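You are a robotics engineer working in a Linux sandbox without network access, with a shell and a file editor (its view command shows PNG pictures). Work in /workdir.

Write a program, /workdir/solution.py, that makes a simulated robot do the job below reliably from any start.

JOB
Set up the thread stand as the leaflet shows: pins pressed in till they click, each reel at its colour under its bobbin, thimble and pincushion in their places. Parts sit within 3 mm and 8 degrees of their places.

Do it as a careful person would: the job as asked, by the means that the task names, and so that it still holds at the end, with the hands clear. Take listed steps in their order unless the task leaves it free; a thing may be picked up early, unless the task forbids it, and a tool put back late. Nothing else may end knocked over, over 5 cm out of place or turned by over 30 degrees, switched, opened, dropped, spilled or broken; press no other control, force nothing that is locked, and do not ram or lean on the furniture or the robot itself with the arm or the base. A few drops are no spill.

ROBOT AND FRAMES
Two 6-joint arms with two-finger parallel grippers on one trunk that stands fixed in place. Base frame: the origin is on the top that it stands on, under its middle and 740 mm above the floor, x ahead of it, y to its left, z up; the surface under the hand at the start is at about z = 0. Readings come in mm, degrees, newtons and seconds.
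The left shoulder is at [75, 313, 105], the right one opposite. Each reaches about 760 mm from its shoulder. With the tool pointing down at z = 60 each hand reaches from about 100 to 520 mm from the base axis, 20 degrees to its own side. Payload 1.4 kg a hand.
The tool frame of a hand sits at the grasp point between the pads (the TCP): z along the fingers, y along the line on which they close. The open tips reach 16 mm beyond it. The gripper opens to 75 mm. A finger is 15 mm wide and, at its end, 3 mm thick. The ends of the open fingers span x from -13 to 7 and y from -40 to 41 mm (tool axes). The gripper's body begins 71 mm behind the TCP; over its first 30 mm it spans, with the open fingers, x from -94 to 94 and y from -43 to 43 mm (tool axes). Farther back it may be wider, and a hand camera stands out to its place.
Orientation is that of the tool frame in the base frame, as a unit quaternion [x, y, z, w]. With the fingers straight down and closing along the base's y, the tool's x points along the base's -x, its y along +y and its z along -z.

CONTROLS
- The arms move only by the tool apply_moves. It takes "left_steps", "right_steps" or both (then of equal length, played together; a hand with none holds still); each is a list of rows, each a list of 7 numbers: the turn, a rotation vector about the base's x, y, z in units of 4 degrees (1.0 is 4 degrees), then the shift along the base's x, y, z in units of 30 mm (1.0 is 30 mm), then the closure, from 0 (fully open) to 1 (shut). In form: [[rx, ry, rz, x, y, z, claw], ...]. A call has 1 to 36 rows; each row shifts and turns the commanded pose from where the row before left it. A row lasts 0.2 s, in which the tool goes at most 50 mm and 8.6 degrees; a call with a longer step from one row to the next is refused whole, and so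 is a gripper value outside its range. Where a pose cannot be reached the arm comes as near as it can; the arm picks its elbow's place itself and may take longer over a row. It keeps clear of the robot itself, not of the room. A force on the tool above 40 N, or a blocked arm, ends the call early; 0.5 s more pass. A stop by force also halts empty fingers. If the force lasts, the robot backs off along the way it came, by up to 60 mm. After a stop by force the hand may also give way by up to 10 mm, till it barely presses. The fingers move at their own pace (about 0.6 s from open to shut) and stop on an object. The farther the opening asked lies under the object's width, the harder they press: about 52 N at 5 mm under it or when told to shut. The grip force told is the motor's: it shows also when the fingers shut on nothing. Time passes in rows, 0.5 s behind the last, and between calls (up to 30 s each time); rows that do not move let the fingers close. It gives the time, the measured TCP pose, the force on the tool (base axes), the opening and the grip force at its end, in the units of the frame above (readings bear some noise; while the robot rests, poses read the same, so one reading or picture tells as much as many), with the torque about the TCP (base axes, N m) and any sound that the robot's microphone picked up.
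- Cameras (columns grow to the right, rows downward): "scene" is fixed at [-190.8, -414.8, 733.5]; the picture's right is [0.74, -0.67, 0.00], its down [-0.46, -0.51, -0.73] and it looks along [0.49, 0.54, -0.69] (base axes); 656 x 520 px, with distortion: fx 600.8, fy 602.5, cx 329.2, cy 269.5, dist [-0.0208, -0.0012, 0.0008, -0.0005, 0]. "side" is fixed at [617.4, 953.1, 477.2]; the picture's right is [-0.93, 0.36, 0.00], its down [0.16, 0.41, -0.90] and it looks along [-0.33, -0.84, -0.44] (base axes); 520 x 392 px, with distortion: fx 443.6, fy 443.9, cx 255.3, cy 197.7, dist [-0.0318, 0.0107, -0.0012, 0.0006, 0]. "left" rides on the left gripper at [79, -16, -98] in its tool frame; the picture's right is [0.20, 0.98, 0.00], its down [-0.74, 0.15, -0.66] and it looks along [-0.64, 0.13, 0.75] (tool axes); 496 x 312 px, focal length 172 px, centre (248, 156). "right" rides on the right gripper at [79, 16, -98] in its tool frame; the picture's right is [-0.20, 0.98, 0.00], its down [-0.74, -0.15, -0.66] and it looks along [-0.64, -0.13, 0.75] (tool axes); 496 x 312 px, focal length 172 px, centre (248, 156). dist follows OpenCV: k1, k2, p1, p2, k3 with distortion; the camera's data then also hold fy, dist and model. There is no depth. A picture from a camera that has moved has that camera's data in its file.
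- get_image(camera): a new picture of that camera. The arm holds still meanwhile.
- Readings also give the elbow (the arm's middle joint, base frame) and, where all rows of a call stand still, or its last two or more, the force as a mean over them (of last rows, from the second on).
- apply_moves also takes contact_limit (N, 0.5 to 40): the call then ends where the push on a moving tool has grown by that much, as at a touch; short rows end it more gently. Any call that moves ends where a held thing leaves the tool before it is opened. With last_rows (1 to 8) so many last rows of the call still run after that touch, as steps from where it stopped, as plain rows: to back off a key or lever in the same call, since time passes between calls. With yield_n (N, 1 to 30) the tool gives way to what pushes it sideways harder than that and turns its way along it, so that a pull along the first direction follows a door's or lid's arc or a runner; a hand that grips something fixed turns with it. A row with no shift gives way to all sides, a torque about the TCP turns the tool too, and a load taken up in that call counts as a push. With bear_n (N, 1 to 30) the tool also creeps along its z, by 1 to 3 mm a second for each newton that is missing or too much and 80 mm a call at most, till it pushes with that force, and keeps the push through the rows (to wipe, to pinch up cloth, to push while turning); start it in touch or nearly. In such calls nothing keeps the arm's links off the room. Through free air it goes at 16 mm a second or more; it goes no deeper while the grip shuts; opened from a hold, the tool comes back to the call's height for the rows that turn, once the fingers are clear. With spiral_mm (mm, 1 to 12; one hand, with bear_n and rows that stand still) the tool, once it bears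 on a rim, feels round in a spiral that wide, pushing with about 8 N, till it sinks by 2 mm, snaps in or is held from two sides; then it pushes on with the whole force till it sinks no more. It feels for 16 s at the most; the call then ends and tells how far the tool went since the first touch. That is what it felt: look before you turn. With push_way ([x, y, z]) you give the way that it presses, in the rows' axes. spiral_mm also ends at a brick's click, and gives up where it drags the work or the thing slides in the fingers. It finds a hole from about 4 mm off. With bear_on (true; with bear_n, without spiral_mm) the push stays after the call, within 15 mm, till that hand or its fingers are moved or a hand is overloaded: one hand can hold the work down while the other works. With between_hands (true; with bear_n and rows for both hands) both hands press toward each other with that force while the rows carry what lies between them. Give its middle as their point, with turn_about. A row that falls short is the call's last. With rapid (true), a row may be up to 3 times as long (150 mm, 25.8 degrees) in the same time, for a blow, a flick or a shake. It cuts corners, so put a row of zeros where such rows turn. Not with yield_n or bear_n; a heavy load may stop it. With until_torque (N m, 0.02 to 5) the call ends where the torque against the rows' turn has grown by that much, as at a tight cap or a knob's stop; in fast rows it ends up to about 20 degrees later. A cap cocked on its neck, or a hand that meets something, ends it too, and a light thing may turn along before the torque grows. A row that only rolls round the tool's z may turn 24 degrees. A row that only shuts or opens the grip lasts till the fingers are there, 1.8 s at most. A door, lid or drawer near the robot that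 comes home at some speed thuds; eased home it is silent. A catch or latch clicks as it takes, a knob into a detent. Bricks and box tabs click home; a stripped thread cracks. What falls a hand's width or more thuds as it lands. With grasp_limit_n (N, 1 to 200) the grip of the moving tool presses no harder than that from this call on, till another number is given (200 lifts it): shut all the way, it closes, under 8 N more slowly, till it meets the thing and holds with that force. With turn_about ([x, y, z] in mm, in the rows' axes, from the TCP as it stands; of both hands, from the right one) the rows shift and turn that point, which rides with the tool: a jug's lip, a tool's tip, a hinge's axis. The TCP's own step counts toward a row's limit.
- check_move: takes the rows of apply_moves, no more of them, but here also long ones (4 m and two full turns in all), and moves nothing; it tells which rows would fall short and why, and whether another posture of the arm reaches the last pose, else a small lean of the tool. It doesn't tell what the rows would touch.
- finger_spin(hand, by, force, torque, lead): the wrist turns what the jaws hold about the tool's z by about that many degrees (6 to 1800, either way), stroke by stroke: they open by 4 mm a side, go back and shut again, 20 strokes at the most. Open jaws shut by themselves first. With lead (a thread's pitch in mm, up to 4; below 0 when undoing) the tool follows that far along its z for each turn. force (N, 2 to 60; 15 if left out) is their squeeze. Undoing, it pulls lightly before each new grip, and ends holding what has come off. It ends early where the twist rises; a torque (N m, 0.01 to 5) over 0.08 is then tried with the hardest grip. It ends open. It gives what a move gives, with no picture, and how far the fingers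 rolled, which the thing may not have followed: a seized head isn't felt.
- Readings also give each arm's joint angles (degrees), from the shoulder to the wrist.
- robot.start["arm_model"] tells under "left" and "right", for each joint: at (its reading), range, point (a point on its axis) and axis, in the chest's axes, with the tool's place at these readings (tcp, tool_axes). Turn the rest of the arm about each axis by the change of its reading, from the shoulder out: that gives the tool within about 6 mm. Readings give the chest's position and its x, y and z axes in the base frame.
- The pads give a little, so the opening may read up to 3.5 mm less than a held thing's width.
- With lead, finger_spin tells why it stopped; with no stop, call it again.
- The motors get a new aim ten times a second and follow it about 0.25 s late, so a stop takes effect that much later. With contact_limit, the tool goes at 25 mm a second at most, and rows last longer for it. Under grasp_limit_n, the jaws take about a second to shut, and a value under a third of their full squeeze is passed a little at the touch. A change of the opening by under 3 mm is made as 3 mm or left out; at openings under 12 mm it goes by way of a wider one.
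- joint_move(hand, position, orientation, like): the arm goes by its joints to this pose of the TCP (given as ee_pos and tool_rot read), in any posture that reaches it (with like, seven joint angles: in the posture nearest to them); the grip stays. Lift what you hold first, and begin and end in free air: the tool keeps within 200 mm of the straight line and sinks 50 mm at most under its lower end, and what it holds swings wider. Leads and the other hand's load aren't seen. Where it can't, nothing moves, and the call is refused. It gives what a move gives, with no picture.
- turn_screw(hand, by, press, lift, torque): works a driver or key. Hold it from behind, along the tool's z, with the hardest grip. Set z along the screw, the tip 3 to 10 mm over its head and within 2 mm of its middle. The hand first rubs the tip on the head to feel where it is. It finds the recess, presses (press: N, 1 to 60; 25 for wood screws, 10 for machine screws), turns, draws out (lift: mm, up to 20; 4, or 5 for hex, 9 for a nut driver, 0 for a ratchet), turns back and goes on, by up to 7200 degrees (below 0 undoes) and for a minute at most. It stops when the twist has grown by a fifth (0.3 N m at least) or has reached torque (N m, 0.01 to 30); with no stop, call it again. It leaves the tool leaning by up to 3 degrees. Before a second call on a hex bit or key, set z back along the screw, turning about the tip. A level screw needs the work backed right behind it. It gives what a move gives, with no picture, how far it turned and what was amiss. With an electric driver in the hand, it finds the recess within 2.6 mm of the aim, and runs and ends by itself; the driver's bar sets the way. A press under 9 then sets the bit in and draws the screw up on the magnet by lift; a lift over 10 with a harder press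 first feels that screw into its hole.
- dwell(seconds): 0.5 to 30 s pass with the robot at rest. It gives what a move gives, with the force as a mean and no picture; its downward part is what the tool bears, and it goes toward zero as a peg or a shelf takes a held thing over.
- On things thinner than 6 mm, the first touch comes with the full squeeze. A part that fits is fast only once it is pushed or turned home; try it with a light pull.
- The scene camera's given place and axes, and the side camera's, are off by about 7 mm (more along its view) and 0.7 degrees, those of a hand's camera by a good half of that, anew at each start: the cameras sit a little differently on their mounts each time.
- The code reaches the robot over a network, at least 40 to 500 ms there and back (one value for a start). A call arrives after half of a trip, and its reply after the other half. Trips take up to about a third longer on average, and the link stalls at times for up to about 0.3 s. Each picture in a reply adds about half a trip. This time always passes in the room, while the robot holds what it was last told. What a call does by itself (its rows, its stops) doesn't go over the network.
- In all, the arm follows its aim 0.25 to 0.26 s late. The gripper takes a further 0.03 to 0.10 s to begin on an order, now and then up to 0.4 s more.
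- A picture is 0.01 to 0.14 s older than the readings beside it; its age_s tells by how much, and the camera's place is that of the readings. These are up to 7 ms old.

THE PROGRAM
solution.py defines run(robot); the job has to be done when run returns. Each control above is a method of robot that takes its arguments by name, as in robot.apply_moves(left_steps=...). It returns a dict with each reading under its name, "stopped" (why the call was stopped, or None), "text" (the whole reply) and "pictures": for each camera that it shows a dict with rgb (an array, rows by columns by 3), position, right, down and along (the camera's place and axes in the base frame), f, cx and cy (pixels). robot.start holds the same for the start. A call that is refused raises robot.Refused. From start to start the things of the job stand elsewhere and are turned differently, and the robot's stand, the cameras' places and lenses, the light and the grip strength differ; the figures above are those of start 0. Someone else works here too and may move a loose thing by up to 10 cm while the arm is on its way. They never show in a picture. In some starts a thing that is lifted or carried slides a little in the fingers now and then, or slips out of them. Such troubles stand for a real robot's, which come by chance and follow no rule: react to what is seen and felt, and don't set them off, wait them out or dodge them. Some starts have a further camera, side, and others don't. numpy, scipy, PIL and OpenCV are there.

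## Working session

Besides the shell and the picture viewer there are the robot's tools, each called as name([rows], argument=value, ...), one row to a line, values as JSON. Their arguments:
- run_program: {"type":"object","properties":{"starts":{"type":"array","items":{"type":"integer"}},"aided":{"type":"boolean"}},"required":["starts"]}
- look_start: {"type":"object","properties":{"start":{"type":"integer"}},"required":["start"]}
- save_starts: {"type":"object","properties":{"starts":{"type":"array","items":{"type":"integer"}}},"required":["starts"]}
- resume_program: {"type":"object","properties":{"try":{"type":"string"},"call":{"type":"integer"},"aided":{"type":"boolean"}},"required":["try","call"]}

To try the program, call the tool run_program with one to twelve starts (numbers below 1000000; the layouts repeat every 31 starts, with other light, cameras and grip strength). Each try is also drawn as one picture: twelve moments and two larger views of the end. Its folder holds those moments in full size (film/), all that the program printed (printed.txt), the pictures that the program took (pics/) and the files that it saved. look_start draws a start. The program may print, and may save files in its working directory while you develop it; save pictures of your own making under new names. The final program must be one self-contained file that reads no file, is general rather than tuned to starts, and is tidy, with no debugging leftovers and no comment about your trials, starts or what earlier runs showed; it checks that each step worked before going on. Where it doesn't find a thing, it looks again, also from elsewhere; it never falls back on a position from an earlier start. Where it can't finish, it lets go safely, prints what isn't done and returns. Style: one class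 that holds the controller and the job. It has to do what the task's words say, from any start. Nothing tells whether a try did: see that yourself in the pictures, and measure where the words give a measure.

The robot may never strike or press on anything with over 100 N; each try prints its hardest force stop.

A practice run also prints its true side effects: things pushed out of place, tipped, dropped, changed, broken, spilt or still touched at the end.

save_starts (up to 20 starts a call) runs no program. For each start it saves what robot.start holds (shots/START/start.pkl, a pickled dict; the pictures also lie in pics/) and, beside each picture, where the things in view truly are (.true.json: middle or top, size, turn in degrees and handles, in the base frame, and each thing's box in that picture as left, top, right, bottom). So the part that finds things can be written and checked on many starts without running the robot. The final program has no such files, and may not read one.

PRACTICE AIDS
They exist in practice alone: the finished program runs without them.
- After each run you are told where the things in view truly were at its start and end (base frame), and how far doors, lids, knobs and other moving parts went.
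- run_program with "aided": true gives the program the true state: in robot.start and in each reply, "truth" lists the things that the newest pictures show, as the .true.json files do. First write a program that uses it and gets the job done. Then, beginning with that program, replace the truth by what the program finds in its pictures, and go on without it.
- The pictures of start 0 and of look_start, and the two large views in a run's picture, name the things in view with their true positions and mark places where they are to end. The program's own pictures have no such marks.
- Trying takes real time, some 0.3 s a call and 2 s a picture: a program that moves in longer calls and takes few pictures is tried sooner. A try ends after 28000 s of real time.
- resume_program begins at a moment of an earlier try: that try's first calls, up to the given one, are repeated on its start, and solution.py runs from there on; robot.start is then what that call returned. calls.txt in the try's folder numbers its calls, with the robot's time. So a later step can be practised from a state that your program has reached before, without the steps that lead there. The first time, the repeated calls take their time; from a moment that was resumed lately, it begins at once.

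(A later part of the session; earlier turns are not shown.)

```bash
cd /workdir && cat src/0_head.py src/1_filter.py
```

```text
"""Sets up the thread stand: pins, reels, bobbins, pincushion and thimble.

One Kalman filter holds the errors of the arms and cameras and the places of all things. Every
picture corrects it, and every move is planned from it. Lengths are in mm, angles in radians.
"""
import contextlib
import itertools
import re
from types import SimpleNamespace as Record

import cv2
import numpy as np
from scipy.sparse.csgraph import dijkstra
from scipy.spatial.transform import Rotation

DEG = np.pi / 180
UP = np.array([0.0, 0.0, 1.0])

# The arms. Joint angles are counted so that the same chain serves both of them.
SIDES = {"left": 1, "right": -1}
LINKS = np.array([[20, 0, 105], [0, 0, 264], [245, 0, 60], [0, 0, -74], [0, 0, 0], [-44, 0, -166.25]])
AXES = (2, 1, 1, 1, 0, 2)
MASSES = np.array([1.2, 1.0, 0.4, 0.4, 0.7])
LIMITS = np.radians([[-148, -88, -88, -178, -88, -118], [148, 118, 85, -2, 88, 118]])
PLAY = np.radians([0.32, 0.62, 0.46, 0.38, 0.38, 0.45])
JERK = np.radians([0.05, 0.1, 0.13, 0.18, 0.18, 0.18])
STIFFNESS = np.array([80, 80, 80, 10, 10, 10.0])
FOLDED, RAISED = np.radians([[0, -33, 20, -10, 0, 0], [0, -4, -4, -12, 0, 0]])
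DOWN = np.diag([-1.0, 1.0, -1.0])
FULL_GAP = 75.0

# An arm's share of the filter: joint offsets, sag, backlash, camera mount, what these leave over, the shift of its
# base, and errors that grow with the joints' angles. Whatever the offsets are, the TCP is about where it reads when
# the arm is at home.
OFFSET, SAG, LASH, MOUNT, WOBBLE = slice(0, 6), slice(6, 10), 10, slice(11, 17), slice(17, 23)
BASE, GAIN = slice(23, 26), slice(26, 30)
ARM_MEAN = np.r_[np.zeros(6), np.radians([0.0, 0.1, 0.5, 1.5, -0.15]), np.zeros(12), 2, 0, 3, np.zeros(4)]
ARM_SPREAD = np.r_[np.radians([0.7, 0.9, 1.1, 2.7, 2.2, 2.5, 0.25, 0.3, 0.8, 1.5, 0.08]), 3.5, 2.5, 3.7,
                   np.radians([0.4] * 3 + [0.08, 0.11, 0.11, 0.16, 0.16, 0.16]), 3, 3, 4,
                   np.radians([0.2, 0.35, 0.35, 0.35])]
HOME = np.radians([0, 26, -16, -9, 0, 0])

# Colour classes after white balance: range of hue and least saturation.
TABLE_COLOUR = np.array([200.0, 192.0, 168.0])
HUES = {"red": (-11, 18, 0.18), "yellow": (39.5, 64, 0.36), "green": (66, 175, 0.13), "blue": (185, 238, 0.16),
        "purple": (240, 305, 0.13), "pink": (-58, -5, 0.13), "wood": (20, 41, 0.38)}
COLOURS = ("red", "yellow", "green", "blue", "purple", "pink")

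# Round things: convex parts from bottom to top, each a colour class and its (radius, height) rings.
SHAPES = {
    "reel": [("own", [(13.9, 3.2), (13.9, 39.7)]), ("white", [(15, 39.7), (15, 42)]), (None, [(4.2, 42)])],
    "bobbin": [("own", [(10.15, 0.1), (10.15, 11.9)]), ("own", [(10.4, 11.9)]), (None, [(3.8, 11.9)])],
    "pincushion": [("wood", [(20.7, 0), (20.7, 19.4)]), ("red", [(19.4, 19.4), (20.5, 24.9), (14.6, 33), (4, 36)]),
                   (None, [(3.6, 37.6)])],
    "thimble": [("dull", [(9.2, 0.3), (8, 17.8)]), ("steel", [(8, 17.8), (5.9, 20.8), (0.5, 21.7)])],
    "pin": [("brass", [(5.5, 14.5), (5.5, 15.2)]), ("brass", [(2.5, 15.2), (2.5, 74.2), (1.4, 77.8)])],
    "dot": [("own", [(5.4, 0)])],
    "hole": [("shade", [(3.2, 0)])],
    "mast": [("odd", [(49.7, 4.5), (49.7, 43)])],
}
BARE = {"pin": [("brass", [(2.2, 0), (2.5, 1), (2.5, 14.5)])], "reel": [("white", [(15, 0), (15, 2.3)])]}
SIZES = {"reel": (15, 42), "bobbin": (10.5, 12), "pincushion": (21, 37), "thimble": (9.5, 22),
         "pin": (3, 79), "dot": (5.4, 0), "hole": (3.2, 0), "mast": (49.7, 45)}

# How a thing is taken: its width between the pads, how far over its foot the fingers end when it stands,
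# how far from its foot they take it when it lies, and how much higher they may end where room is short.
GRIPS = {"pin": (5, 46, 50, 14), "reel": (29, 19, 27, 11), "bobbin": (21, 2.5, 6, 4), "pincushion": (41, 14, 14, 1),
         "thimble": (18, 5, 10, 5)}
ALIKE = ("reel", "bobbin")
GRIP_SLACK = np.array([0.8, 0.6, 0.8, DEG, 1.5 * DEG, DEG])
YAWS, TILTS = np.arange(0, 360, 7.5) * DEG, np.arange(-50, 66, 5) * DEG

# Where a hand looks around: bearing and distance from its shoulder, turn and tilt of the tool.
LOOKOUTS = [(-70, 200, 0, 10), (-50, 230, -85, 8), (-35, 230, 0, 10), (-25, 330, 0, 25), (-15, 240, 85, 8),
            (5, 230, 0, 10), (5, 230, -85, 8), (15, 320, 0, 25), (45, 230, 0, 10), (60, 230, 85, 8), (85, 230, 0, 10)]

# The directions in which a wall may stand.
BEARINGS = np.array([[np.cos(angle), np.sin(angle), 0] for angle in np.arange(-105, 106, 15) * DEG])

# Places in the frames of the stand and of the pins' holder.
HOLES = np.array([[x, y, z] for y, z in ((-33, 24), (41, 48)) for x in (-105, -40, 25)], float)
DOTS = HOLES + [0, -27, 0.5]
RECESS, PEG = np.array([97.0, 37.0, 38.0]), np.array([97.0, -37.0, 24.0])
SOCKETS = np.array([[x, y, 8] for y in (-25, 25) for x in (-50, 0, 50)], float)

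# How a thing goes on: its foot's height over the surface when seated, how far over that it enters,
# and how far off the middle it still finds its way.
FITS = {"pin": (-14, 14, 1.3), "reel": (1.5, 63.5, 2.2), "bobbin": (43.5, 21.5, 1.9), "pincushion": (0, 10, 1.4),
        "thimble": (0, 14, 2.2)}
PIN_SLOPE = -0.05
LEAFLET_LEAN = 28 * DEG
MAST_LEAN = -0.33
DETOUR, DRAG_COST = 25.0, 7.0


def require(condition, trouble):
    """Breaks off the step in hand unless a check holds."""
    if not condition:
        raise RuntimeError(trouble)


def turn(axis, angle):
    """Rotation matrices about one coordinate axis."""
    angle = np.asarray(angle, float)
    i, j = (axis + 1) % 3, (axis + 2) % 3
    matrix = np.zeros(angle.shape + (3, 3))
    matrix[..., axis, axis] = 1
    matrix[..., i, i] = matrix[..., j, j] = np.cos(angle)
    matrix[..., j, i], matrix[..., i, j] = np.sin(angle), -np.sin(angle)
    return matrix


def spin(vector):
    return Rotation.from_rotvec(vector).as_matrix()


def spin_of(matrix):
    return Rotation.from_matrix(matrix).as_rotvec()


def length(vectors):
    return np.linalg.norm(vectors, axis=-1)


def unit(vectors):
    return vectors / np.maximum(length(vectors), 1e-9)[..., None]


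def standing(axis):
    return bool(axis[2] > 0.97)


def inclined(heading, rise):
    """An axis in the upright plane through another, with a given upward part."""
    return unit(heading * [1, 1, 0]) * np.sqrt(1 - rise ** 2) + rise * UP


def uprighting(axis):
    """The shortest turns that set axes upright."""
    lean = np.cross(axis, UP)
    return spin(unit(lean) * np.arctan2(length(lean), axis[..., 2])[..., None])


def across(axis):
    """Two unit vectors at right angles to an axis and to each other."""
    first = unit(np.cross(axis, np.eye(3)[np.argmin(np.abs(axis))]))
    return np.stack([first, np.cross(axis, first)])


def grid(*ranges):
    return np.stack(np.meshgrid(*ranges, indexing="ij"), -1).reshape(-1, len(ranges)).astype(float)


def span(low, high, step):
    return np.linspace(low, high, int(np.ceil(abs(high - low) / step)) + 1)


def attitude(yaw, tilt, lean=0.0):
    """Tool axes with the camera looking toward yaw, and the fingers tilted that way and leaning to its left."""
    return turn(2, yaw) @ turn(0, lean) @ turn(1, -np.asarray(tilt)) @ DOWN


def backing(tools, run):
    """The ways in which tools back off to the side that they lean to, by some run for each mm that they rise."""
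    return UP - run * unit(np.round(tools[..., 2] * [1, 1, 0], 3))


def shoulder(hand):
    return np.array([60.0, 300.0 * SIDES[hand], 0.0])


def other_than(hand):
    return next(name for name in SIDES if name != hand)


def chain(joints, base=0.0):
    """The places of the joints and of the TCP, the joints' axes, and the tool's axes."""
    places, axes, frame = [base + np.zeros(joints.shape[:-1] + (3,))], [], np.eye(3)
    for j, axis in enumerate(AXES):
        frame = frame @ turn(axis, joints[..., j])
        axes.append(frame[..., axis])
        places.append(places[-1] + frame @ LINKS[j])
    return np.stack(places, -2), np.stack(axes, -2), frame @ DOWN


def forward(joints, base=0.0):
    places, _, tool = chain(joints, base)
    return places[..., 6, :], tool


def steps_between(postures):
    """The turns and shifts of the tool from each posture to the next."""
    places, tools = forward(np.array(postures))
    return spin_of(tools[1:] @ np.swapaxes(tools[:-1], 1, 2)), np.diff(places, axis=0)


def inverse(place, tool):
    """The joint angles for poses of the TCP, counted from the arm's base; NaN where the arm is too short."""
    frame = tool @ DOWN
    wrist = place - frame @ LINKS[5]
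    swing = np.arctan2(wrist[..., 1], wrist[..., 0])
    rest = turn(2, -swing) @ frame
    pitch = np.arctan2(rest[..., 0, 2], rest[..., 2, 2])
    out = length(wrist[..., :2]) - LINKS[3, 2] * np.sin(pitch) - LINKS[0, 0]
    up = wrist[..., 2] - LINKS[3, 2] * np.cos(pitch) - LINKS[0, 2]
    reach, upper, fore = np.hypot(out, up), length(LINKS[1]), length(LINKS[2])
    with np.errstate(invalid="ignore"):
        lift = np.arctan2(out, up) - np.arccos((reach ** 2 + upper ** 2 - fore ** 2) / (2 * reach * upper))
        elbow = np.arccos((reach ** 2 - upper ** 2 - fore ** 2) / (2 * upper * fore))
    elbow = elbow - np.arctan2(LINKS[2, 0], LINKS[2, 2])
    return np.stack([swing, lift, elbow, pitch - lift - elbow, np.arcsin(np.clip(-rest[..., 1, 2], -1, 1)),
                     np.arctan2(rest[..., 1, 0], rest[..., 1, 1])], -1)


def gravity(joints):
    """The torques, in N m, of the arm's own weight on its second to fifth joint."""
    places, axes, tool = chain(joints)
    centres = np.stack([places[..., 1:3, :].mean(-2), places[..., 2:4, :].mean(-2), places[..., 3, :],
                        places[..., 4, :], places[..., 5, :] + tool @ [10, 0, 70]], -2)
    levers = np.stack([MASSES[j:] @ (centres[..., j:, :] - places[..., j + 1, None, :]) for j in range(4)], -2)
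    return (np.cross(levers, -0.00981 * UP) * axes[..., 1:5, :]).sum(-1)


def camera_mount(hand):
    """The nominal place and axes of a hand's camera in its tool frame."""
    side = SIDES[hand]
    along, right = unit(np.array([-0.6428, 0.1328 * side, 0.7545])), np.array([0.2029 * side, 0.9792, 0])
    down = unit(np.cross(along, right))
    return np.array([78.5, -16.2 * side, -97.7]), np.stack([np.cross(down, along), down, along], 1)


def finger(gap, side):
    """Points on the faces of one finger, in the tool frame."""
    points = []
    for z in span(16, -62, 6):
        rear = np.interp(-z, [-16, 28, 45], [-13, -58, -95])
        inner, outer = 0.06 * max(-z, 0), np.interp(-z, [-16, 10, 50], [3, 7.5, 24.5])
        points += [grid(span(rear, 7, 7), [inner, outer], [z]), grid([rear, 7], span(inner, outer, 6)[1:-1], [z])]
    return (np.concatenate(points) + [0, gap / 2, 0]) * [1, side, 1]


def prism(x, y, top, radius=0.0, half=(0.0, 0.0), yaw=0.0, bottom=0.0, slope=0.0):
    """An upright solid on a rounded rectangle. Its top may slope along its own x."""
    return [x, y, yaw, half[0], half[1], radius, bottom, top, slope]


def body_solids(bases):
    """The robot's mast and the arms' bases."""
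    solids = [prism(0, 0, 45, 50), prism(0, 0, 62, 45, bottom=45), prism(0, 0, 100, 34, bottom=62)]
    solids += [prism(MAST_LEAN * (z - 60), 0, z + 20, 23, bottom=z - 20) for z in range(120, 900, 40)]
    for x, y, _ in bases:
        solids += [prism(x, y, 5, half=(38, 100)), prism(x, y, 140, 41)]
    return np.array(solids)


def skirts(bases):
    """The room that the arms' bases take up beyond what is seen of them."""
    return np.array([prism(x, y, top, radius, half) for x, y, _ in bases
                     for top, radius, half in ((18, 0, (38, 100)), (38, 14, (25, 66)), (58, 27, (12, 33)))])


def prism_distance(points, solid, flat=False):
    """The signed distance of points from prisms, or with flat from their footprints."""
    x, y, yaw, half_x, half_y, radius, bottom, top, slope = np.transpose(solid)
    dx, dy = points[..., 0] - x, points[..., 1] - y
    along, aside = dx * np.cos(yaw) + dy * np.sin(yaw), dy * np.cos(yaw) - dx * np.sin(yaw)
    a, b = np.abs(along) - half_x, np.abs(aside) - half_y
    level = np.hypot(np.maximum(a, 0), np.maximum(b, 0)) + np.minimum(np.maximum(a, b), 0) - radius
    if flat:
        return level
    over = np.maximum((points[..., 2] - top - slope * along) / np.hypot(1, slope), bottom - points[..., 2])
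    return np.where((level > 0) & (over > 0) & (slope == 0), np.hypot(level, over), np.maximum(level, over))


def prism_corners(solid):
    x, y, yaw, half_x, half_y, radius, bottom, top, slope = solid
    angles = (np.arange(16) + 0.5) * np.pi / 8
    rim = np.c_[np.cos(angles), np.sin(angles)]
    rim = rim * radius + np.sign(rim) * [half_x, half_y]
    rim = np.linspace(rim, np.roll(rim, 1, 0), 5)[1:].reshape(-1, 2)
    corners = np.r_[np.c_[rim, np.full(len(rim), bottom)], np.c_[rim, top + slope * rim[:, 0]]]
    return corners @ turn(2, yaw).T + [x, y, 0]


def project(view, points):
    """The pixels of points; NaN for those far outside the field of view."""
    local = (points - view.place) @ view.axes
    with np.errstate(invalid="ignore"):
        flat = local[..., :2] / np.where(local[..., 2:] > 0.25 * length(local)[..., None], local[..., 2:], np.nan)
    return (flat * distortion(view, flat) + skew(view, flat)) * view.focal + view.centre


def distortion(view, flat):
    square = np.minimum((flat ** 2).sum(-1, keepdims=True), 1.0)
    return 1 + view.lens[0] * square + view.lens[1] * square ** 2


def skew(view, flat):
    pull = view.lens[[3, 2]]
    return 2 * flat * (flat @ pull)[..., None] + pull * (flat ** 2).sum(-1, keepdims=True)


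def ray(view, pixels):
    """The directions in which pixels look, scaled to unit depth."""
    seen = flat = (np.asarray(pixels, float) - view.centre) / view.focal
    for _ in range(3):
        flat = (seen - skew(view, flat)) / distortion(view, flat)
    return np.concatenate([flat, np.ones(flat.shape[:-1] + (1,))], -1) @ view.axes.T


def at_height(view, pixels, height):
    """Where the rays of pixels meet a level plane."""
    way = ray(view, pixels)
    return view.place + way * ((height - view.place[2]) / np.minimum(way[..., 2], -1e-3))[..., None]


def sample(image, pixels):
    """Bilinear samples of an image on a two-dimensional array of pixels; zero outside."""
    return cv2.remap(image, np.nan_to_num(pixels, nan=-9).astype(np.float32), None, cv2.INTER_LINEAR)


def paint(mask, pixels, value=1, margin=0):
    """Fills the convex hull of pixels."""
    pixels = pixels[np.isfinite(pixels[:, 0])]
    if len(pixels) > 2:
        hull = np.round(cv2.convexHull(pixels.astype(np.float32)) * 16).astype(np.int32)
        cv2.fillConvexPoly(mask, hull, value, shift=4)
        if margin:
            cv2.polylines(mask, [hull], True, value, 2 * margin, shift=4)
    return mask


class ThreadStandJob:
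    """The controller and the job."""

    def __init__(self, robot):
        self.robot = robot
        self.random = np.random.default_rng(0)
        self.state, self.spread = np.zeros(0), np.zeros((0, 0))
        self.cameras = {name: self.add_state(np.zeros(6), [5, 5, 6] + [0.55 * DEG] * 3)
                        for name in robot.start["pictures"] if name not in SIDES}
        self.reply, self.gains, self.heard, self.bumped = robot.start, {}, "", False
        self.arms = {}
        for hand in SIDES:
            joints = self.read_joints(hand, robot.start)
            self.arms[hand] = Record(
                slot=self.add_arm(), joints=joints, command=joints.copy(), bias=np.zeros(6),
                way=np.zeros(6), gap=FULL_GAP, opening=FULL_GAP, load=None, tips_seen=0, in_step=False,
                barred=np.zeros((0, 6)), trail=np.zeros((0, 6)))
        self.bounds = np.full(len(BEARINGS), -np.inf)
        for hand, arm in self.arms.items():
            self.widen(shoulder(hand), 140)
            self.widen(self.arm_balls(arm.joints, shoulder(hand))[-1, :3], 125)
        self.stand, self.holder, self.leaflet, table = (self.add_frame() for _ in range(4))
        self.set_frame(table, np.zeros(3), [0.5, 0.5, DEG])
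        self.dots = [self.add_thing("dot", c, self.stand, place) for c, place in zip(COLOURS, DOTS)]
        self.holes = [self.add_thing("hole", c, self.stand, place) for c, place in zip(COLOURS, HOLES)]
        self.pins = [self.add_thing("pin", None, self.holder, place, f"pin {k + 1}") for k, place in enumerate(SOCKETS)]
        self.reels = [self.add_thing("reel", c) for c in COLOURS]
        self.bobbins = [self.add_thing("bobbin", c) for c in COLOURS]
        self.cushion, self.thimble = self.add_thing("pincushion"), self.add_thing("thimble")
        self.parts = self.pins + self.reels + self.bobbins + [self.cushion, self.thimble]
        self.things = self.parts + self.dots + self.holes + [self.add_thing("mast", None, table)]

    # ---------------------------------------------------------------- the filter

    def add_state(self, mean, spread):
        first = len(self.state)
        self.state = np.r_[self.state, mean]
        self.spread = np.pad(self.spread, (0, len(mean)))
        self.spread[first:, first:] = np.diag(np.square(spread))
        return slice(first, len(self.state))

    def add_arm(self):
        slot, coupling = self.add_state(ARM_MEAN, ARM_SPREAD), np.eye(len(ARM_MEAN))
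        places, axes, _ = chain(HOME)
        coupling[BASE, OFFSET] = -np.cross(axes, places[6] - places[:6]).T
        self.spread[slot, slot] = coupling @ self.spread[slot, slot] @ coupling.T
        return slot

    def add_frame(self):
        """A place and turn on the table."""
        return Record(slot=self.add_state(np.zeros(3), np.ones(3)), known=False)

    def set_frame(self, frame, pose, spread):
        self.state[frame.slot] = pose
        self.spread[frame.slot], self.spread[:, frame.slot] = 0, 0
        self.spread[frame.slot, frame.slot] = np.diag(np.square(spread))
        frame.known = True

    def loosen(self, frame, shift, angle=0.0):
        self.spread[frame.slot, frame.slot] += np.diag(np.square([shift, shift, angle]))

    @staticmethod
    def spread_of(frame, spread):
        return np.sqrt(np.diag(spread)[frame.slot][:2].max())

    def add_thing(self, kind, colour=None, frame=None, foot=(0, 0, 0), name=None):
        """A round thing: the middle of its foot and its axis, in a frame or in the hand that holds it."""
        own = self.add_frame() if kind in GRIPS else None
        return Record(name=name or f"{colour or 'the'} {kind}", kind=kind, colour=colour, own=own,
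                      frame=frame or own, foot=np.array(foot, float), axis=UP, hand=None, done=False,
                      radius=SIZES[kind][0], height=SIZES[kind][1], sightings=0, misses=0, tried=[], fallen=False,
                      detours=0, searches=0)

    def frame_pose(self, frame):
        x, y, yaw = self.state[frame.slot]
        return np.array([x, y, 0.0]), turn(2, yaw)

    def in_frame(self, frame, points):
        place, axes = self.frame_pose(frame)
        return place + points @ axes.T

    def pose_of(self, thing):
        place, axes = self.tool_pose(thing.hand) if thing.hand else self.frame_pose(thing.frame)
        return place + axes @ thing.foot, axes @ thing.axis

    def middle_of(self, thing):
        foot, axis = self.pose_of(thing)
        return foot + axis * thing.height / 2

    def error_model(self, hand, joints):
        """How the errors of the joints follow from an arm's share of the filter."""
        model = np.zeros(joints.shape + ARM_MEAN.shape)
        model[..., OFFSET] = model[..., WOBBLE] = np.eye(6)
        model[..., 1:5, SAG] = gravity(joints)[..., None] * np.eye(4)
        model[..., 0, LASH] = self.arms[hand].way[0]
        model[..., :4, GAIN] = (joints - HOME)[..., :4, None] * np.eye(4)
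        return model

    def joint_error(self, hand, joints):
        return self.error_model(hand, joints) @ self.state[self.arms[hand].slot]

    def true_joints(self, hand):
        joints = self.arms[hand].joints
        return joints + self.joint_error(hand, joints)

    def motor_joints(self, hand, joints):
        return joints - self.joint_error(hand, joints - self.joint_error(hand, joints))

    def base(self, hand):
        return shoulder(hand) + self.state[self.arms[hand].slot][BASE]

    def tool_pose(self, hand):
        return forward(self.true_joints(hand), self.base(hand))

    def posture(self, hand, place, tool):
        return inverse(place - self.base(hand), tool)

    @staticmethod
    def read_joints(hand, reply):
        """The motors' angles from the joint readings, refined by the finer reading of the TCP."""
        side, read = SIDES[hand], reply[f"{hand}_joint angles"]
        joints = np.radians([-side * read[0], read[1], read[3] - 90, read[4] - 90, side * (read[5] - 90),
                             side * read[6]])
        places, axes, tool = chain(joints, shoulder(hand))
        read_tool = Rotation.from_quat(reply[f"{hand}_tool_rot"]).as_matrix()
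        slope = np.r_[np.cross(axes, places[6] - places[:6]).T / 0.1, axes.T / 0.001, np.eye(6) / 0.001]
        miss = np.r_[(reply[f"{hand}_ee_pos"] - places[6]) / 0.1, spin_of(read_tool @ tool.T) / 0.001, np.zeros(6)]
        return joints + np.linalg.lstsq(slope, miss, rcond=None)[0]

    def take_readings(self, reply):
        self.reply, self.heard = reply, self.heard + str(reply.get("heard", ""))
        self.bumped = bool(reply["stopped"]) or "leant on" in reply["text"]
        for hand, arm in self.arms.items():
            joints = self.read_joints(hand, reply)
            moved = joints - arm.joints
            arm.way = np.where(np.abs(moved) > 0.12 * DEG, np.sign(moved), arm.way)
            arm.joints, arm.gap = joints, reply[f"{hand}_finger_gap"]
            if length(moved) > 0.15 * DEG:
                self.unsettle(hand, 0.93 * np.exp(-length(moved) / (25 * DEG)), 1 + (joints[4] / (32 * DEG)) ** 2)

    def unsettle(self, hand, keep, scale):
        """Keeps only a share of what is known of an arm's leftover errors; the rest is new, on some scale."""
        index = np.arange(len(self.state))[self.arms[hand].slot][WOBBLE]
        self.state[index] *= keep
        self.spread[index] *= keep
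        self.spread[:, index] *= keep
        self.spread[index, index] += (1 - keep ** 2) * (scale * ARM_SPREAD[WOBBLE]) ** 2

    def aim(self, view):
        """Sets a view's pose from the filter, and the slope of its shift and turn over the state."""
        view.slope = np.zeros((6, len(self.state)))
        if view.name in self.cameras:
            slot = self.cameras[view.name]
            view.place, view.axes = view.told[0] + self.state[slot][:3], spin(self.state[slot][3:]) @ view.told[1]
            view.slope[:, slot] = np.eye(6)
            return
        slot = self.arms[view.name].slot
        model, error = self.error_model(view.name, view.joints), self.state[slot]
        places, axes, tool = chain(view.joints + model @ error, self.base(view.name))
        mount = camera_mount(view.name)
        view.tool = places[6], tool
        view.place = places[6] + tool @ (mount[0] + error[MOUNT][:3])
        view.axes = tool @ spin(error[MOUNT][3:]) @ mount[1]
        slope = np.r_[np.cross(axes, view.place - places[:6]).T, axes.T] @ model
        slope[:, MOUNT], slope[:3, BASE] = np.kron(np.eye(2), tool), np.eye(3)
        view.slope[:, slot] = slope

    def predict(self, view, frame, point):
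        """A point of a frame, or else of the view's tool, in the camera's axes, with its slope."""
        slope = view.slope.copy()
        if frame:
            place, axes = self.frame_pose(frame)
            slope[:3, frame.slot] -= np.c_[np.eye(3)[:, :2], np.cross(UP, axes @ point)]
        else:
            place, axes = view.tool
            slope[:, self.arms[view.name].slot][:, np.r_[OFFSET, SAG, LASH, WOBBLE, BASE, GAIN]] = 0
        sight = place + axes @ point - view.place
        return sight @ view.axes, view.axes.T @ (np.cross(sight, slope[3:].T).T - slope[:3])

    def correct(self, view, sightings):
        """Corrects the filter by sightings of points, leaving out those that the rest contradict."""
        prior, kept = self.state.copy(), list(sightings)
        for _ in range(3):
            self.aim(view)
            if not kept:
                return kept
            slopes, misses = [], []
            for sighting in kept:
                expected, slope = self.predict(view, sighting.frame, sighting.point)
                slopes.append(sighting.weight @ slope)
                misses.append(sighting.weight @ (sighting.seen - expected + slope @ (self.state - prior)))
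            while kept:
                slope, miss = np.concatenate(slopes), np.concatenate(misses)
                trust = np.linalg.inv(slope @ self.spread @ slope.T + np.eye(len(miss)))
                pull, count = (trust @ miss).reshape(-1, 3), np.arange(len(kept))
                blocks = trust.reshape(len(kept), 3, -1, 3)[count, :, count]
                surprise = (pull * np.linalg.solve(blocks, pull[..., None])[..., 0]).sum(1)
                worst = np.argmax(surprise)
                if surprise[worst] < 20:
                    break
                del kept[worst], slopes[worst], misses[worst]
            gain = self.spread @ slope.T @ trust
            self.state = prior + gain @ miss if kept else prior
        if kept:
            spread = self.spread - gain @ slope @ self.spread
            self.spread = (spread + spread.T) / 2
        self.aim(view)
        return kept

    @staticmethod
    def sighting(view, frame, point, seen, scatter, pixels):
        """A point of a frame, seen at a place with the given covariance and an error in pixels."""
        sight = seen - view.place
        scatter = scatter + np.eye(3) * (pixels * (sight @ view.axes[:, 2]) / view.focal[0]) ** 2
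        scatter = scatter + np.outer(sight, sight) * 0.02 ** 2
        weight = np.linalg.inv(np.linalg.cholesky(view.axes.T @ scatter @ view.axes))
        return Record(frame=frame, point=point, seen=sight @ view.axes, weight=weight)
```

```bash
cd /workdir && cat src/2_room.py
```

```text
    # ---------------------------------------------------------------- the room

    def solids(self, leave_out=()):
        """What stands on the table, as prisms, with the frame or thing that each belongs to."""
        found = [(None, solid) for solid in body_solids(map(self.base, SIDES))]

        def block(frame, middle, top, half, **more):
            if frame.known:
                x, y, _ = self.in_frame(frame, np.array([*middle, 0]))
                found.append((frame, prism(x, y, top, half=half, yaw=self.state[frame.slot][2], **more)))

        block(self.stand, (0, 0), 24, (135, 73.5))
        block(self.stand, (0, 36.5), 48, (135, 37), bottom=24)
        block(self.stand, PEG[:2], 38, (0, 0), radius=5.5, bottom=24)
        block(self.holder, (0, 0), 20, (75, 45))
        block(self.leaflet, (72, 0), 139, (72, 213), slope=1 / np.tan(LEAFLET_LEAN))
        block(self.leaflet, (190, 0), 139, (46, 213), slope=-3.0)
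        for thing in self.parts:
            if thing.frame.known and not thing.hand and thing not in leave_out:
                foot, axis = self.pose_of(thing)
                x, y, z = foot + axis * thing.height / 2
                rise = abs(axis[2]) * thing.height / 2 + length(axis[:2]) * thing.radius
                half = length(axis[:2]) * thing.height / 2
                found.append((thing, prism(x, y, z + rise, thing.radius, (max(half - thing.radius / 2, 0), 0),
                                           np.arctan2(axis[1], axis[0]), z - rise)))
        return [owner for owner, _ in found], np.array([solid for _, solid in found])

    def widen(self, place, radius):
        """Takes it that no wall comes nearer to a place than a radius."""
        self.bounds = np.maximum(self.bounds, BEARINGS @ place + radius)

    def from_walls(self, balls):
        return (self.bounds - balls[..., :3] @ BEARINGS.T - balls[..., 3:]).min((-1, -2))

    def parking(self, hand, work=(0, 0)):
        """The resting posture that is swung as far to the arm's own side as the walls and a place of work allow."""
        swings = np.outer([75, 60, 45, 30, 15, 0], [SIDES[hand] * DEG, 0, 0, 0, 0, 0])
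        postures = np.r_[FOLDED + swings, RAISED + swings]
        balls = self.arm_balls(postures, shoulder(hand))[:, 2:]
        room = np.minimum((length(balls[..., :2] - work[:2]) - balls[..., 3]).min(1), 85)
        return postures[np.argmax(np.where((self.from_walls(balls) > 10) | (postures == FOLDED).all(1), room, -np.inf))]

    @staticmethod
    def arm_balls(joints, base):
        """Balls (x, y, z, radius) that cover an arm's links from the shoulder on; the last is for the hand."""
        places, axes, tool = chain(joints, base)
        balls = [(places[..., 1, :] + (places[..., 2, :] - places[..., 1, :]) * s, r)
                 for s, r in zip(span(0, 1, 1 / 6), (49, 41, 33, 34, 36, 52, 68))]
        balls += [(places[..., 2, :] + (places[..., 3, :] - places[..., 2, :]) * s, 48) for s in span(0.2, 1, 0.2)]
        balls += [(places[..., 4, :] + 78 * axes[..., 4, :], 38)]
        balls += [(places[..., 6, :] + tool @ [-44, 0, z], r) for z, r in ((-205, 44), (-166, 44), (-120, 34))]
        balls += [(places[..., 6, :] + tool @ [-20, 0, -55], 105)]
        return np.stack([np.concatenate([p, np.full(p.shape[:-1] + (1,), r)], -1) for p, r in balls], -2)

    @staticmethod
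    def hand_parts(hand, gap):
        """Points on the two fingers, the gripper's body and its camera, in the tool frame."""
        body = np.r_[grid(span(-92, 2, 8), span(-48, 48, 8), [-62]), grid([-92, 2], span(-48, 48, 8), [-75, -88]),
                     grid(span(-92, 2, 8), [-48, 48], [-75, -88])]
        eye, axes = camera_mount(hand)
        camera = np.r_[eye + grid(span(-12, 12, 6), span(-12, 12, 6), [-4, -26]) @ axes.T,
                       grid(span(0, 72, 8), [-10 * SIDES[hand]], [-112])]
        return [finger(gap, 1), finger(gap, -1), body, camera]

    @staticmethod
    def from_solids(points, balls, solids):
        """How far the points of a hand and the balls of its forearm, in several postures, are from solids."""
        links, tops = balls[:, 5:-1], solids[:, 7] + np.abs(solids[:, 8]) * solids[:, 3]
        tall = solids[tops > (links[..., 2] - links[..., 3]).min() - 40]
        least = (prism_distance(links[..., None, :3], tall) - links[..., 3:]).min((1, 2), initial=50)
        low, high = points.min(1) - 35, points.max(1) + 35
        for solid, top in zip(solids, tops):
            extent = np.hypot(solid[3], solid[4]) + solid[5]
            close = ((low[:, :2] < solid[:2] + extent) & (high[:, :2] > solid[:2] - extent)).all(1)
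            close &= (low[:, 2] < top) & (high[:, 2] > solid[6])
            if close.any():
                least[close] = np.minimum(least[close], prism_distance(points[close], solid).min(1))
        return least

    @staticmethod
    def from_arms(points, balls, far):
        """How far a hand is from its own upper arm, and hand and arm from the balls of the other arm."""
        least = (length(balls[:, 3:-1, None, :3] - far[:, :3]) - balls[:, 3:-1, None, 3] - far[:, 3]).min((1, 2))
        for ball in [*np.swapaxes(balls[:, :5], 0, 1), *np.broadcast_to(far[:, None], (len(far), len(balls), 4))]:
            close = length(ball[:, :3] - balls[:, -1, :3]) < 170 + ball[:, 3]
            apart = length(points[close, ::2] - ball[close, None, :3]).min(1) - ball[close, 3]
            least[close] = np.minimum(least[close], apart)
        return least

    def clearance(self, hand, joints, gap, work=None, load=None, leave_out=()):
        """How far an arm, in each of several postures, stays from the table, the things and the robot.

        At a place of work, the fingertips may come close to its floor and the other arm counts as parked. The robot
        guards itself by its motors' readings, so the postures that these tell have to be clear of it as well.
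        """
        def placed(postures, base, parts, step):
            place, tool = forward(postures, base)
            points = place[:, None] + np.concatenate(parts)[::step] @ np.swapaxes(tool, 1, 2)
            return points, self.arm_balls(postures, base)

        parts, other = self.hand_parts(hand, gap), other_than(hand)
        far, floor = (self.true_joints(other), 0) if work is None else (self.parking(other, work), work[2])
        if load:
            rings = grid(span(0, load.height, 6), np.arange(8) * np.pi / 4)
            parts.append(load.foot + rings[:, :1] * load.axis
                         + load.radius * np.c_[np.cos(rings[:, 1]), np.sin(rings[:, 1])] @ across(load.axis))
        points, balls = placed(self.motor_joints(hand, joints), shoulder(hand), parts[:4], 3)
        far_balls, bases = self.arm_balls(self.motor_joints(other, far), shoulder(other)), [*map(shoulder, SIDES)]
        guarded = np.minimum(self.from_solids(points, balls, np.r_[body_solids(bases), skirts(bases)]),
                             self.from_arms(points, balls, far_balls))
        points, balls = placed(joints, self.base(hand), parts, 2 if work is None else 1)
        if work is not None:
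            tips = points[:, :2 * len(parts[0]), 2]
            tips[(tips > floor + 1) & (tips < floor + 10)] = floor + 10
        return np.min([0.45 * guarded + 4.5, points[..., 2].min(1) - min(floor, 0), self.from_walls(balls),
                       self.from_solids(points, balls, self.solids(leave_out)[1]),
                       self.from_arms(points, balls, self.arm_balls(far, self.base(other)))], 0)

    def leeway(self, hand, joints):
        """How far postures are from the ends of the joints, a straight elbow and a wrist over the shoulder."""
        valid = np.isfinite(joints).all(-1)
        joints = np.nan_to_num(joints)
        motors = self.motor_joints(hand, joints) + self.arms[hand].bias
        margin = np.minimum(np.minimum(motors - LIMITS[0], LIMITS[1] - motors).min(-1), motors[..., 2] + 62 * DEG)
        wrist = chain(motors)[0][..., 4, :2]
        out = wrist[..., 0] * np.cos(motors[..., 0]) + wrist[..., 1] * np.sin(motors[..., 0])
        return np.where(valid & (out > 70), margin, -1.0)

    # ---------------------------------------------------------------- plans

    def route(self, hand, goal, margin=16):
        """The postures of a short way to a goal posture that keeps clear of everything, or None."""
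        arm, start = self.arms[hand], self.true_joints(hand)
        gap = arm.gap if arm.load else max(arm.gap, arm.opening)
        ends = np.array([start, goal])
        (end_places, end_tools), tight = forward(ends), self.clearance(hand, ends, gap, load=arm.load)
        bars = np.minimum(12 * DEG, 0.6 * length(self.motor_joints(hand, ends)[:, None] - arm.barred).min(0))

        def free(joints):
            away = length(forward(joints)[0][:, None] - end_places)
            needed = np.minimum(margin, (tight - 1.5 + 0.15 * away).min(1))
            barred = length(self.motor_joints(hand, joints)[:, None] - arm.barred) < bars
            return ((self.clearance(hand, joints, gap, load=arm.load) >= needed) & ~barred.any(1)
                    & (self.leeway(hand, joints) > min(DEG, self.leeway(hand, ends).min() - DEG)))

        def passable(first, last):
            line = np.linspace(first, last, int(np.abs(last - first).max() / (1.5 * DEG)) + 3)
            return free(line[1::5]).all() and free(line).all()

        if passable(start, goal):
            return ends
        lifts = np.zeros((11, 6))
        lifts[:, 1:4] = np.radians([[-6, 0, 0], [-12, 0, 0], [-20, 0, 0], [-30, 0, 0], [0, -10, 0], [0, -22, 0],
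                                    [-14, 10, 0], [-28, 18, 0], [-42, 22, 0], [8, -20, 8], [0, -12, -14]])
        shares = self.random.uniform(-0.15, 1.15, (90, 6))
        spread = start + shares * (goal - start)
        spread[:, 0] += self.random.normal(0, 12 * DEG, 90)
        spread[:, 1:4] = self.random.uniform(np.radians([-45, -35, -40]), np.radians([15, 25, -7]), (90, 3))
        asides = inverse(end_places + grid([-45, 0, 45], [-45, 0, 45], [25])[:, None], end_tools).reshape(-1, 6)
        nodes = np.r_[start + lifts, goal + lifts, asides[np.isfinite(asides).all(1)], spread, arm.trail]
        nodes = np.r_[ends, nodes[free(nodes)]]
        costs = length((nodes[:, None] - nodes) * [1, 1.2, 1.2, 0.7, 0.6, 0.4]) + 0.15
        costs[0, 1] = costs[1, 0] = 0
        checked = set()
        for _ in range(250):
            before = dijkstra(costs, indices=0, return_predecessors=True)[1]
            if before[1] < 0:
                break
            way = [1]
            while way[0]:
                way.insert(0, before[way[0]])
            for a, b in zip(way, way[1:]):
                if (a, b) not in checked:
                    if not passable(nodes[a], nodes[b]):
                        costs[a, b] = costs[b, a] = 0
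                        break
                    checked.add((a, b))
            else:
                return nodes[way]
        return None

    @staticmethod
    def floor_under(thing, foot, axis):
        return foot[2] + min(axis[2] * thing.height, 0) - thing.radius * length(axis[:2])

    def holds(self, thing, foot, axis, higher, aside, lean=0):
        """The ways to take a thing: the tool's axes by hold and yaw, and its foot and axis in the tool frame."""
        if standing(axis):
            tilts, height, below = TILTS, GRIPS[thing.kind][1] + higher, foot
            tools = attitude(YAWS, tilts[:, None], lean * DEG)
        else:
            tilts, height = np.tile(TILTS, 2), max(thing.radius - 9, 1.6) + min(higher, thing.radius / 3)
            below = foot + axis * (GRIPS[thing.kind][2] + aside * thing.height / 45)
            below[2] = max(below[2] - thing.radius - 2.5, self.floor_under(thing, foot, axis))
            tools = attitude(np.arctan2(axis[1], axis[0]) + np.repeat([0, np.pi], len(TILTS)), tilts)[:, None]
        up = tools[:, 0, 2]
        pad = np.clip(-3 + 6 * np.clip(tilts / (40 * DEG), -1, 1) + aside, -10, 4)[:, None] * [1, 0, 0] + 11 * UP
        lowest = np.minimum(up @ [7, 0, 16], up @ [-13, 0, 16])
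        feet = pad - up * (height + (pad * up).sum(1) - lowest)[:, None] + (foot - below) @ tools[:, 0]
        return tools, feet, axis @ tools[:, 0]

    @staticmethod
    def foot_first(thing, foot, axis):
        """Of a held thing whose ends are alike, counts the end that points out of the fingers as its foot."""
        flip = (axis[..., 2:] > 0) & (thing.kind in ALIKE)
        return foot + flip * axis * thing.height, np.where(flip, -axis, axis)

    def stances(self, hand, thing, tools, feet, foot, floor, rise, gap):
        """The cost of each hold and yaw for having a thing's foot at a place, and for lifting it off."""
        places = foot - (tools @ feet[:, None, :, None])[..., 0]
        low, high = self.posture(hand, places, tools), self.posture(hand, places + rise, tools)
        leeway = np.minimum(self.leeway(hand, low), self.leeway(hand, high))
        good, cost = leeway > 2.5 * DEG, np.full(leeway.shape, np.inf)
        if good.any():
            beneath = [part for part in self.parts if part.done and length((self.pose_of(part)[0] - foot)[:2]) < 5]
            batches = np.array_split(np.r_[low[good], high[good]], good.sum() // 100 + 1)
            clear = np.concatenate([self.clearance(hand, joints, gap, np.r_[foot[:2], floor], None, [thing, *beneath])
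                                    for joints in batches]).reshape(2, -1).min(0)
            cost[good] = (np.where(clear > 1.5, np.maximum(10 - clear, 0) ** 2 / 6, np.inf)
                          + np.maximum(7 - leeway[good] / DEG, 0) ** 2 / 12
                          + (low[good, 4] / (45 * DEG)) ** 2 + (low[good, 5] / (110 * DEG)) ** 2
                          + (np.maximum(-low[good, 2] - 30 * DEG, 0) / (25 * DEG)) ** 2)
        for used, tool, place in thing.tried:
            if used == hand and length(place - foot) < 15:
                cost += 8 * np.exp(-((tools - tool) ** 2).sum((-1, -2)) / 0.3)
        return cost

    def seatings(self, hand, thing, feet, ups, seat):
        """The costs and tool axes, by hold and yaw, for seating a thing with a direction of the tool upward.

        A camera that looks almost level cannot tell a bobbin's distance well, so another grip is tried first.
        """
        tools, foot = turn(2, YAWS) @ (uprighting(ups @ DOWN) @ DOWN)[:, None], self.in_frame(seat.frame, seat.point)
        cost = self.stances(hand, thing, tools, feet, foot, foot[2] if seat.entry else 0, seat.rise * UP,
                            GRIPS[thing.kind][0] + 12)
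        if thing.kind == "bobbin" and seat.entry and not thing.detours:
            cost[ups[:, 0] < -np.sin(33 * DEG)] = np.inf
        return cost, tools

    def plans(self, thing, foot, axis, seat):
        """The ways of taking a thing to a seat, if need be by way of the table, the best first.

        Where room is short, the hand opens less, comes in along its fingers, and takes the thing higher up or
        with the edge of its pads.
        """
        options, (width, _, _, higher) = [], GRIPS[thing.kind]
        for extra, spare, run, *hold in ((0, 16, 0, 0, 0), (1, 14, 0.6, 0, 0), (2, 12, 1.5, 0, 0),
                                         (3, 10, 1.2, higher, 0), (6, 10, 1.5, 0, 8), (6, 10, 1.5, 0, -8)):
            if any(option.cost < extra + 1 for option in options):
                break
            tools, feet, axes = self.holds(thing, foot, axis, *hold)
            held_feet, held_axes = self.foot_first(thing, feet, axes)
            awkward = np.minimum(((np.arctan2(-held_axes[:, 0], -held_axes[:, 2]) - 10 * DEG) / (25 * DEG)) ** 2, 20)
            for hand in SIDES:
                found = self.reaches(hand, thing, foot, axis, tools, feet, width + spare, run)
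                rows, onward = sorted({option.row for option in found}), np.zeros(len(feet))
                if rows:
                    onward[rows] = self.seatings(hand, thing, held_feet[rows], held_axes[rows], seat)[0].min(1)
                onward = np.minimum(onward, np.inf if thing.kind == "pin" and standing(axis) else DETOUR) + awkward
                for option in found:
                    option.cost += extra + onward[option.row]
                options += [option for option in found if np.isfinite(option.cost)]
        return sorted(options, key=lambda option: option.cost)

    def reaches(self, hand, thing, foot, axis, tools, feet, gap, run):
        """Those of some holds that a hand can get to, on a slant with some run unless the thing is in a socket."""
        ways = backing(tools, run * (thing.frame is thing.own))
        cost = self.stances(hand, thing, tools, feet, foot, self.floor_under(thing, foot, axis),
                            self.lift(thing, axis) * ways, gap)
        good = np.isfinite(cost)
        eyes = foot + (tools @ (camera_mount(hand)[0] - feet)[:, None, :, None])[good][..., 0]
        sights = np.linspace(foot + axis * thing.height * 0.7, eyes, 12)[1:, :, None]
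        cost[good] += 4 * (prism_distance(sights, self.solids([thing])[1]) < 0).any((0, 2))
        return [Record(cost=cost[i, j], thing=thing, hand=hand, row=i, tool=tools[i, j], hold=feet[i], way=ways[i, j],
                       gap=gap, drags=False) for i, j in np.argwhere(good)]

    def drags(self, thing):
        """The ways of sliding a cramped thing out: a bobbin under the shut fingers, a thimble between leaning ones."""
        (foot, axis), (width, height, _, higher), options = self.pose_of(thing), GRIPS[thing.kind], []
        styles = {"bobbin": [(0, 1.2, thing.height - height, -8, 0)],
                  "thimble": [(width + 14, 0.45, higher, 0, lean) for lean in (-30, -20, -10, 10, 20, 30)]}
        for (gap, run, *hold), hand in itertools.product(styles.get(thing.kind, []) * standing(axis), SIDES):
            tools, feet, _ = self.holds(thing, foot, axis, *hold)
            rows = (TILTS < 0) | (gap > 0)
            options += self.reaches(hand, thing, foot, axis, tools[rows], feet[rows], gap, run)
        for option in options:
            option.cost, option.drags = option.cost + DRAG_COST, True
        return options

    @staticmethod
    def varied(options, count):
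        """The best of some options one after the other, each unlike those before it."""
        costs, tools = np.array([option.cost for option in options]), np.array([option.tool for option in options])
        for _ in range(min(count, len(options))):
            best = costs.argmin()
            yield options[best]
            same = [option.hand == options[best].hand and option.thing is options[best].thing for option in options]
            costs += 5 * np.exp(-((tools - tools[best]) ** 2).sum((1, 2)) / 0.1) * same
            costs[best] = np.inf

    @staticmethod
    def lift(thing, axis):
        """How far over its grip the hand stays while it travels."""
        return max(thing.height + 12, 52) - GRIPS[thing.kind][1] if standing(axis) else 45

    def free_spots(self, hand, goal):
        """Clear places on the table in easy reach of a hand, well apart, those near a goal first."""
        spots, chosen = grid(span(130, 430, 25), span(-420, 420, 25), [0]), []
        room = prism_distance(spots[:, None], self.solids()[1], flat=True).min(1)
        room = np.minimum(room, (self.bounds - spots @ BEARINGS.T).min(1) - 100)
        cost = (length(spots - goal) + 2 * np.abs(length(spots - shoulder(hand)) - 300) - 4 * np.minimum(room, 90))
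        for spot in spots[room > 40][np.argsort(cost[room > 40])]:
            if len(chosen) < 10 and all(length(spot - other) > 70 for other in chosen):
                chosen.append(spot)
        return chosen
```

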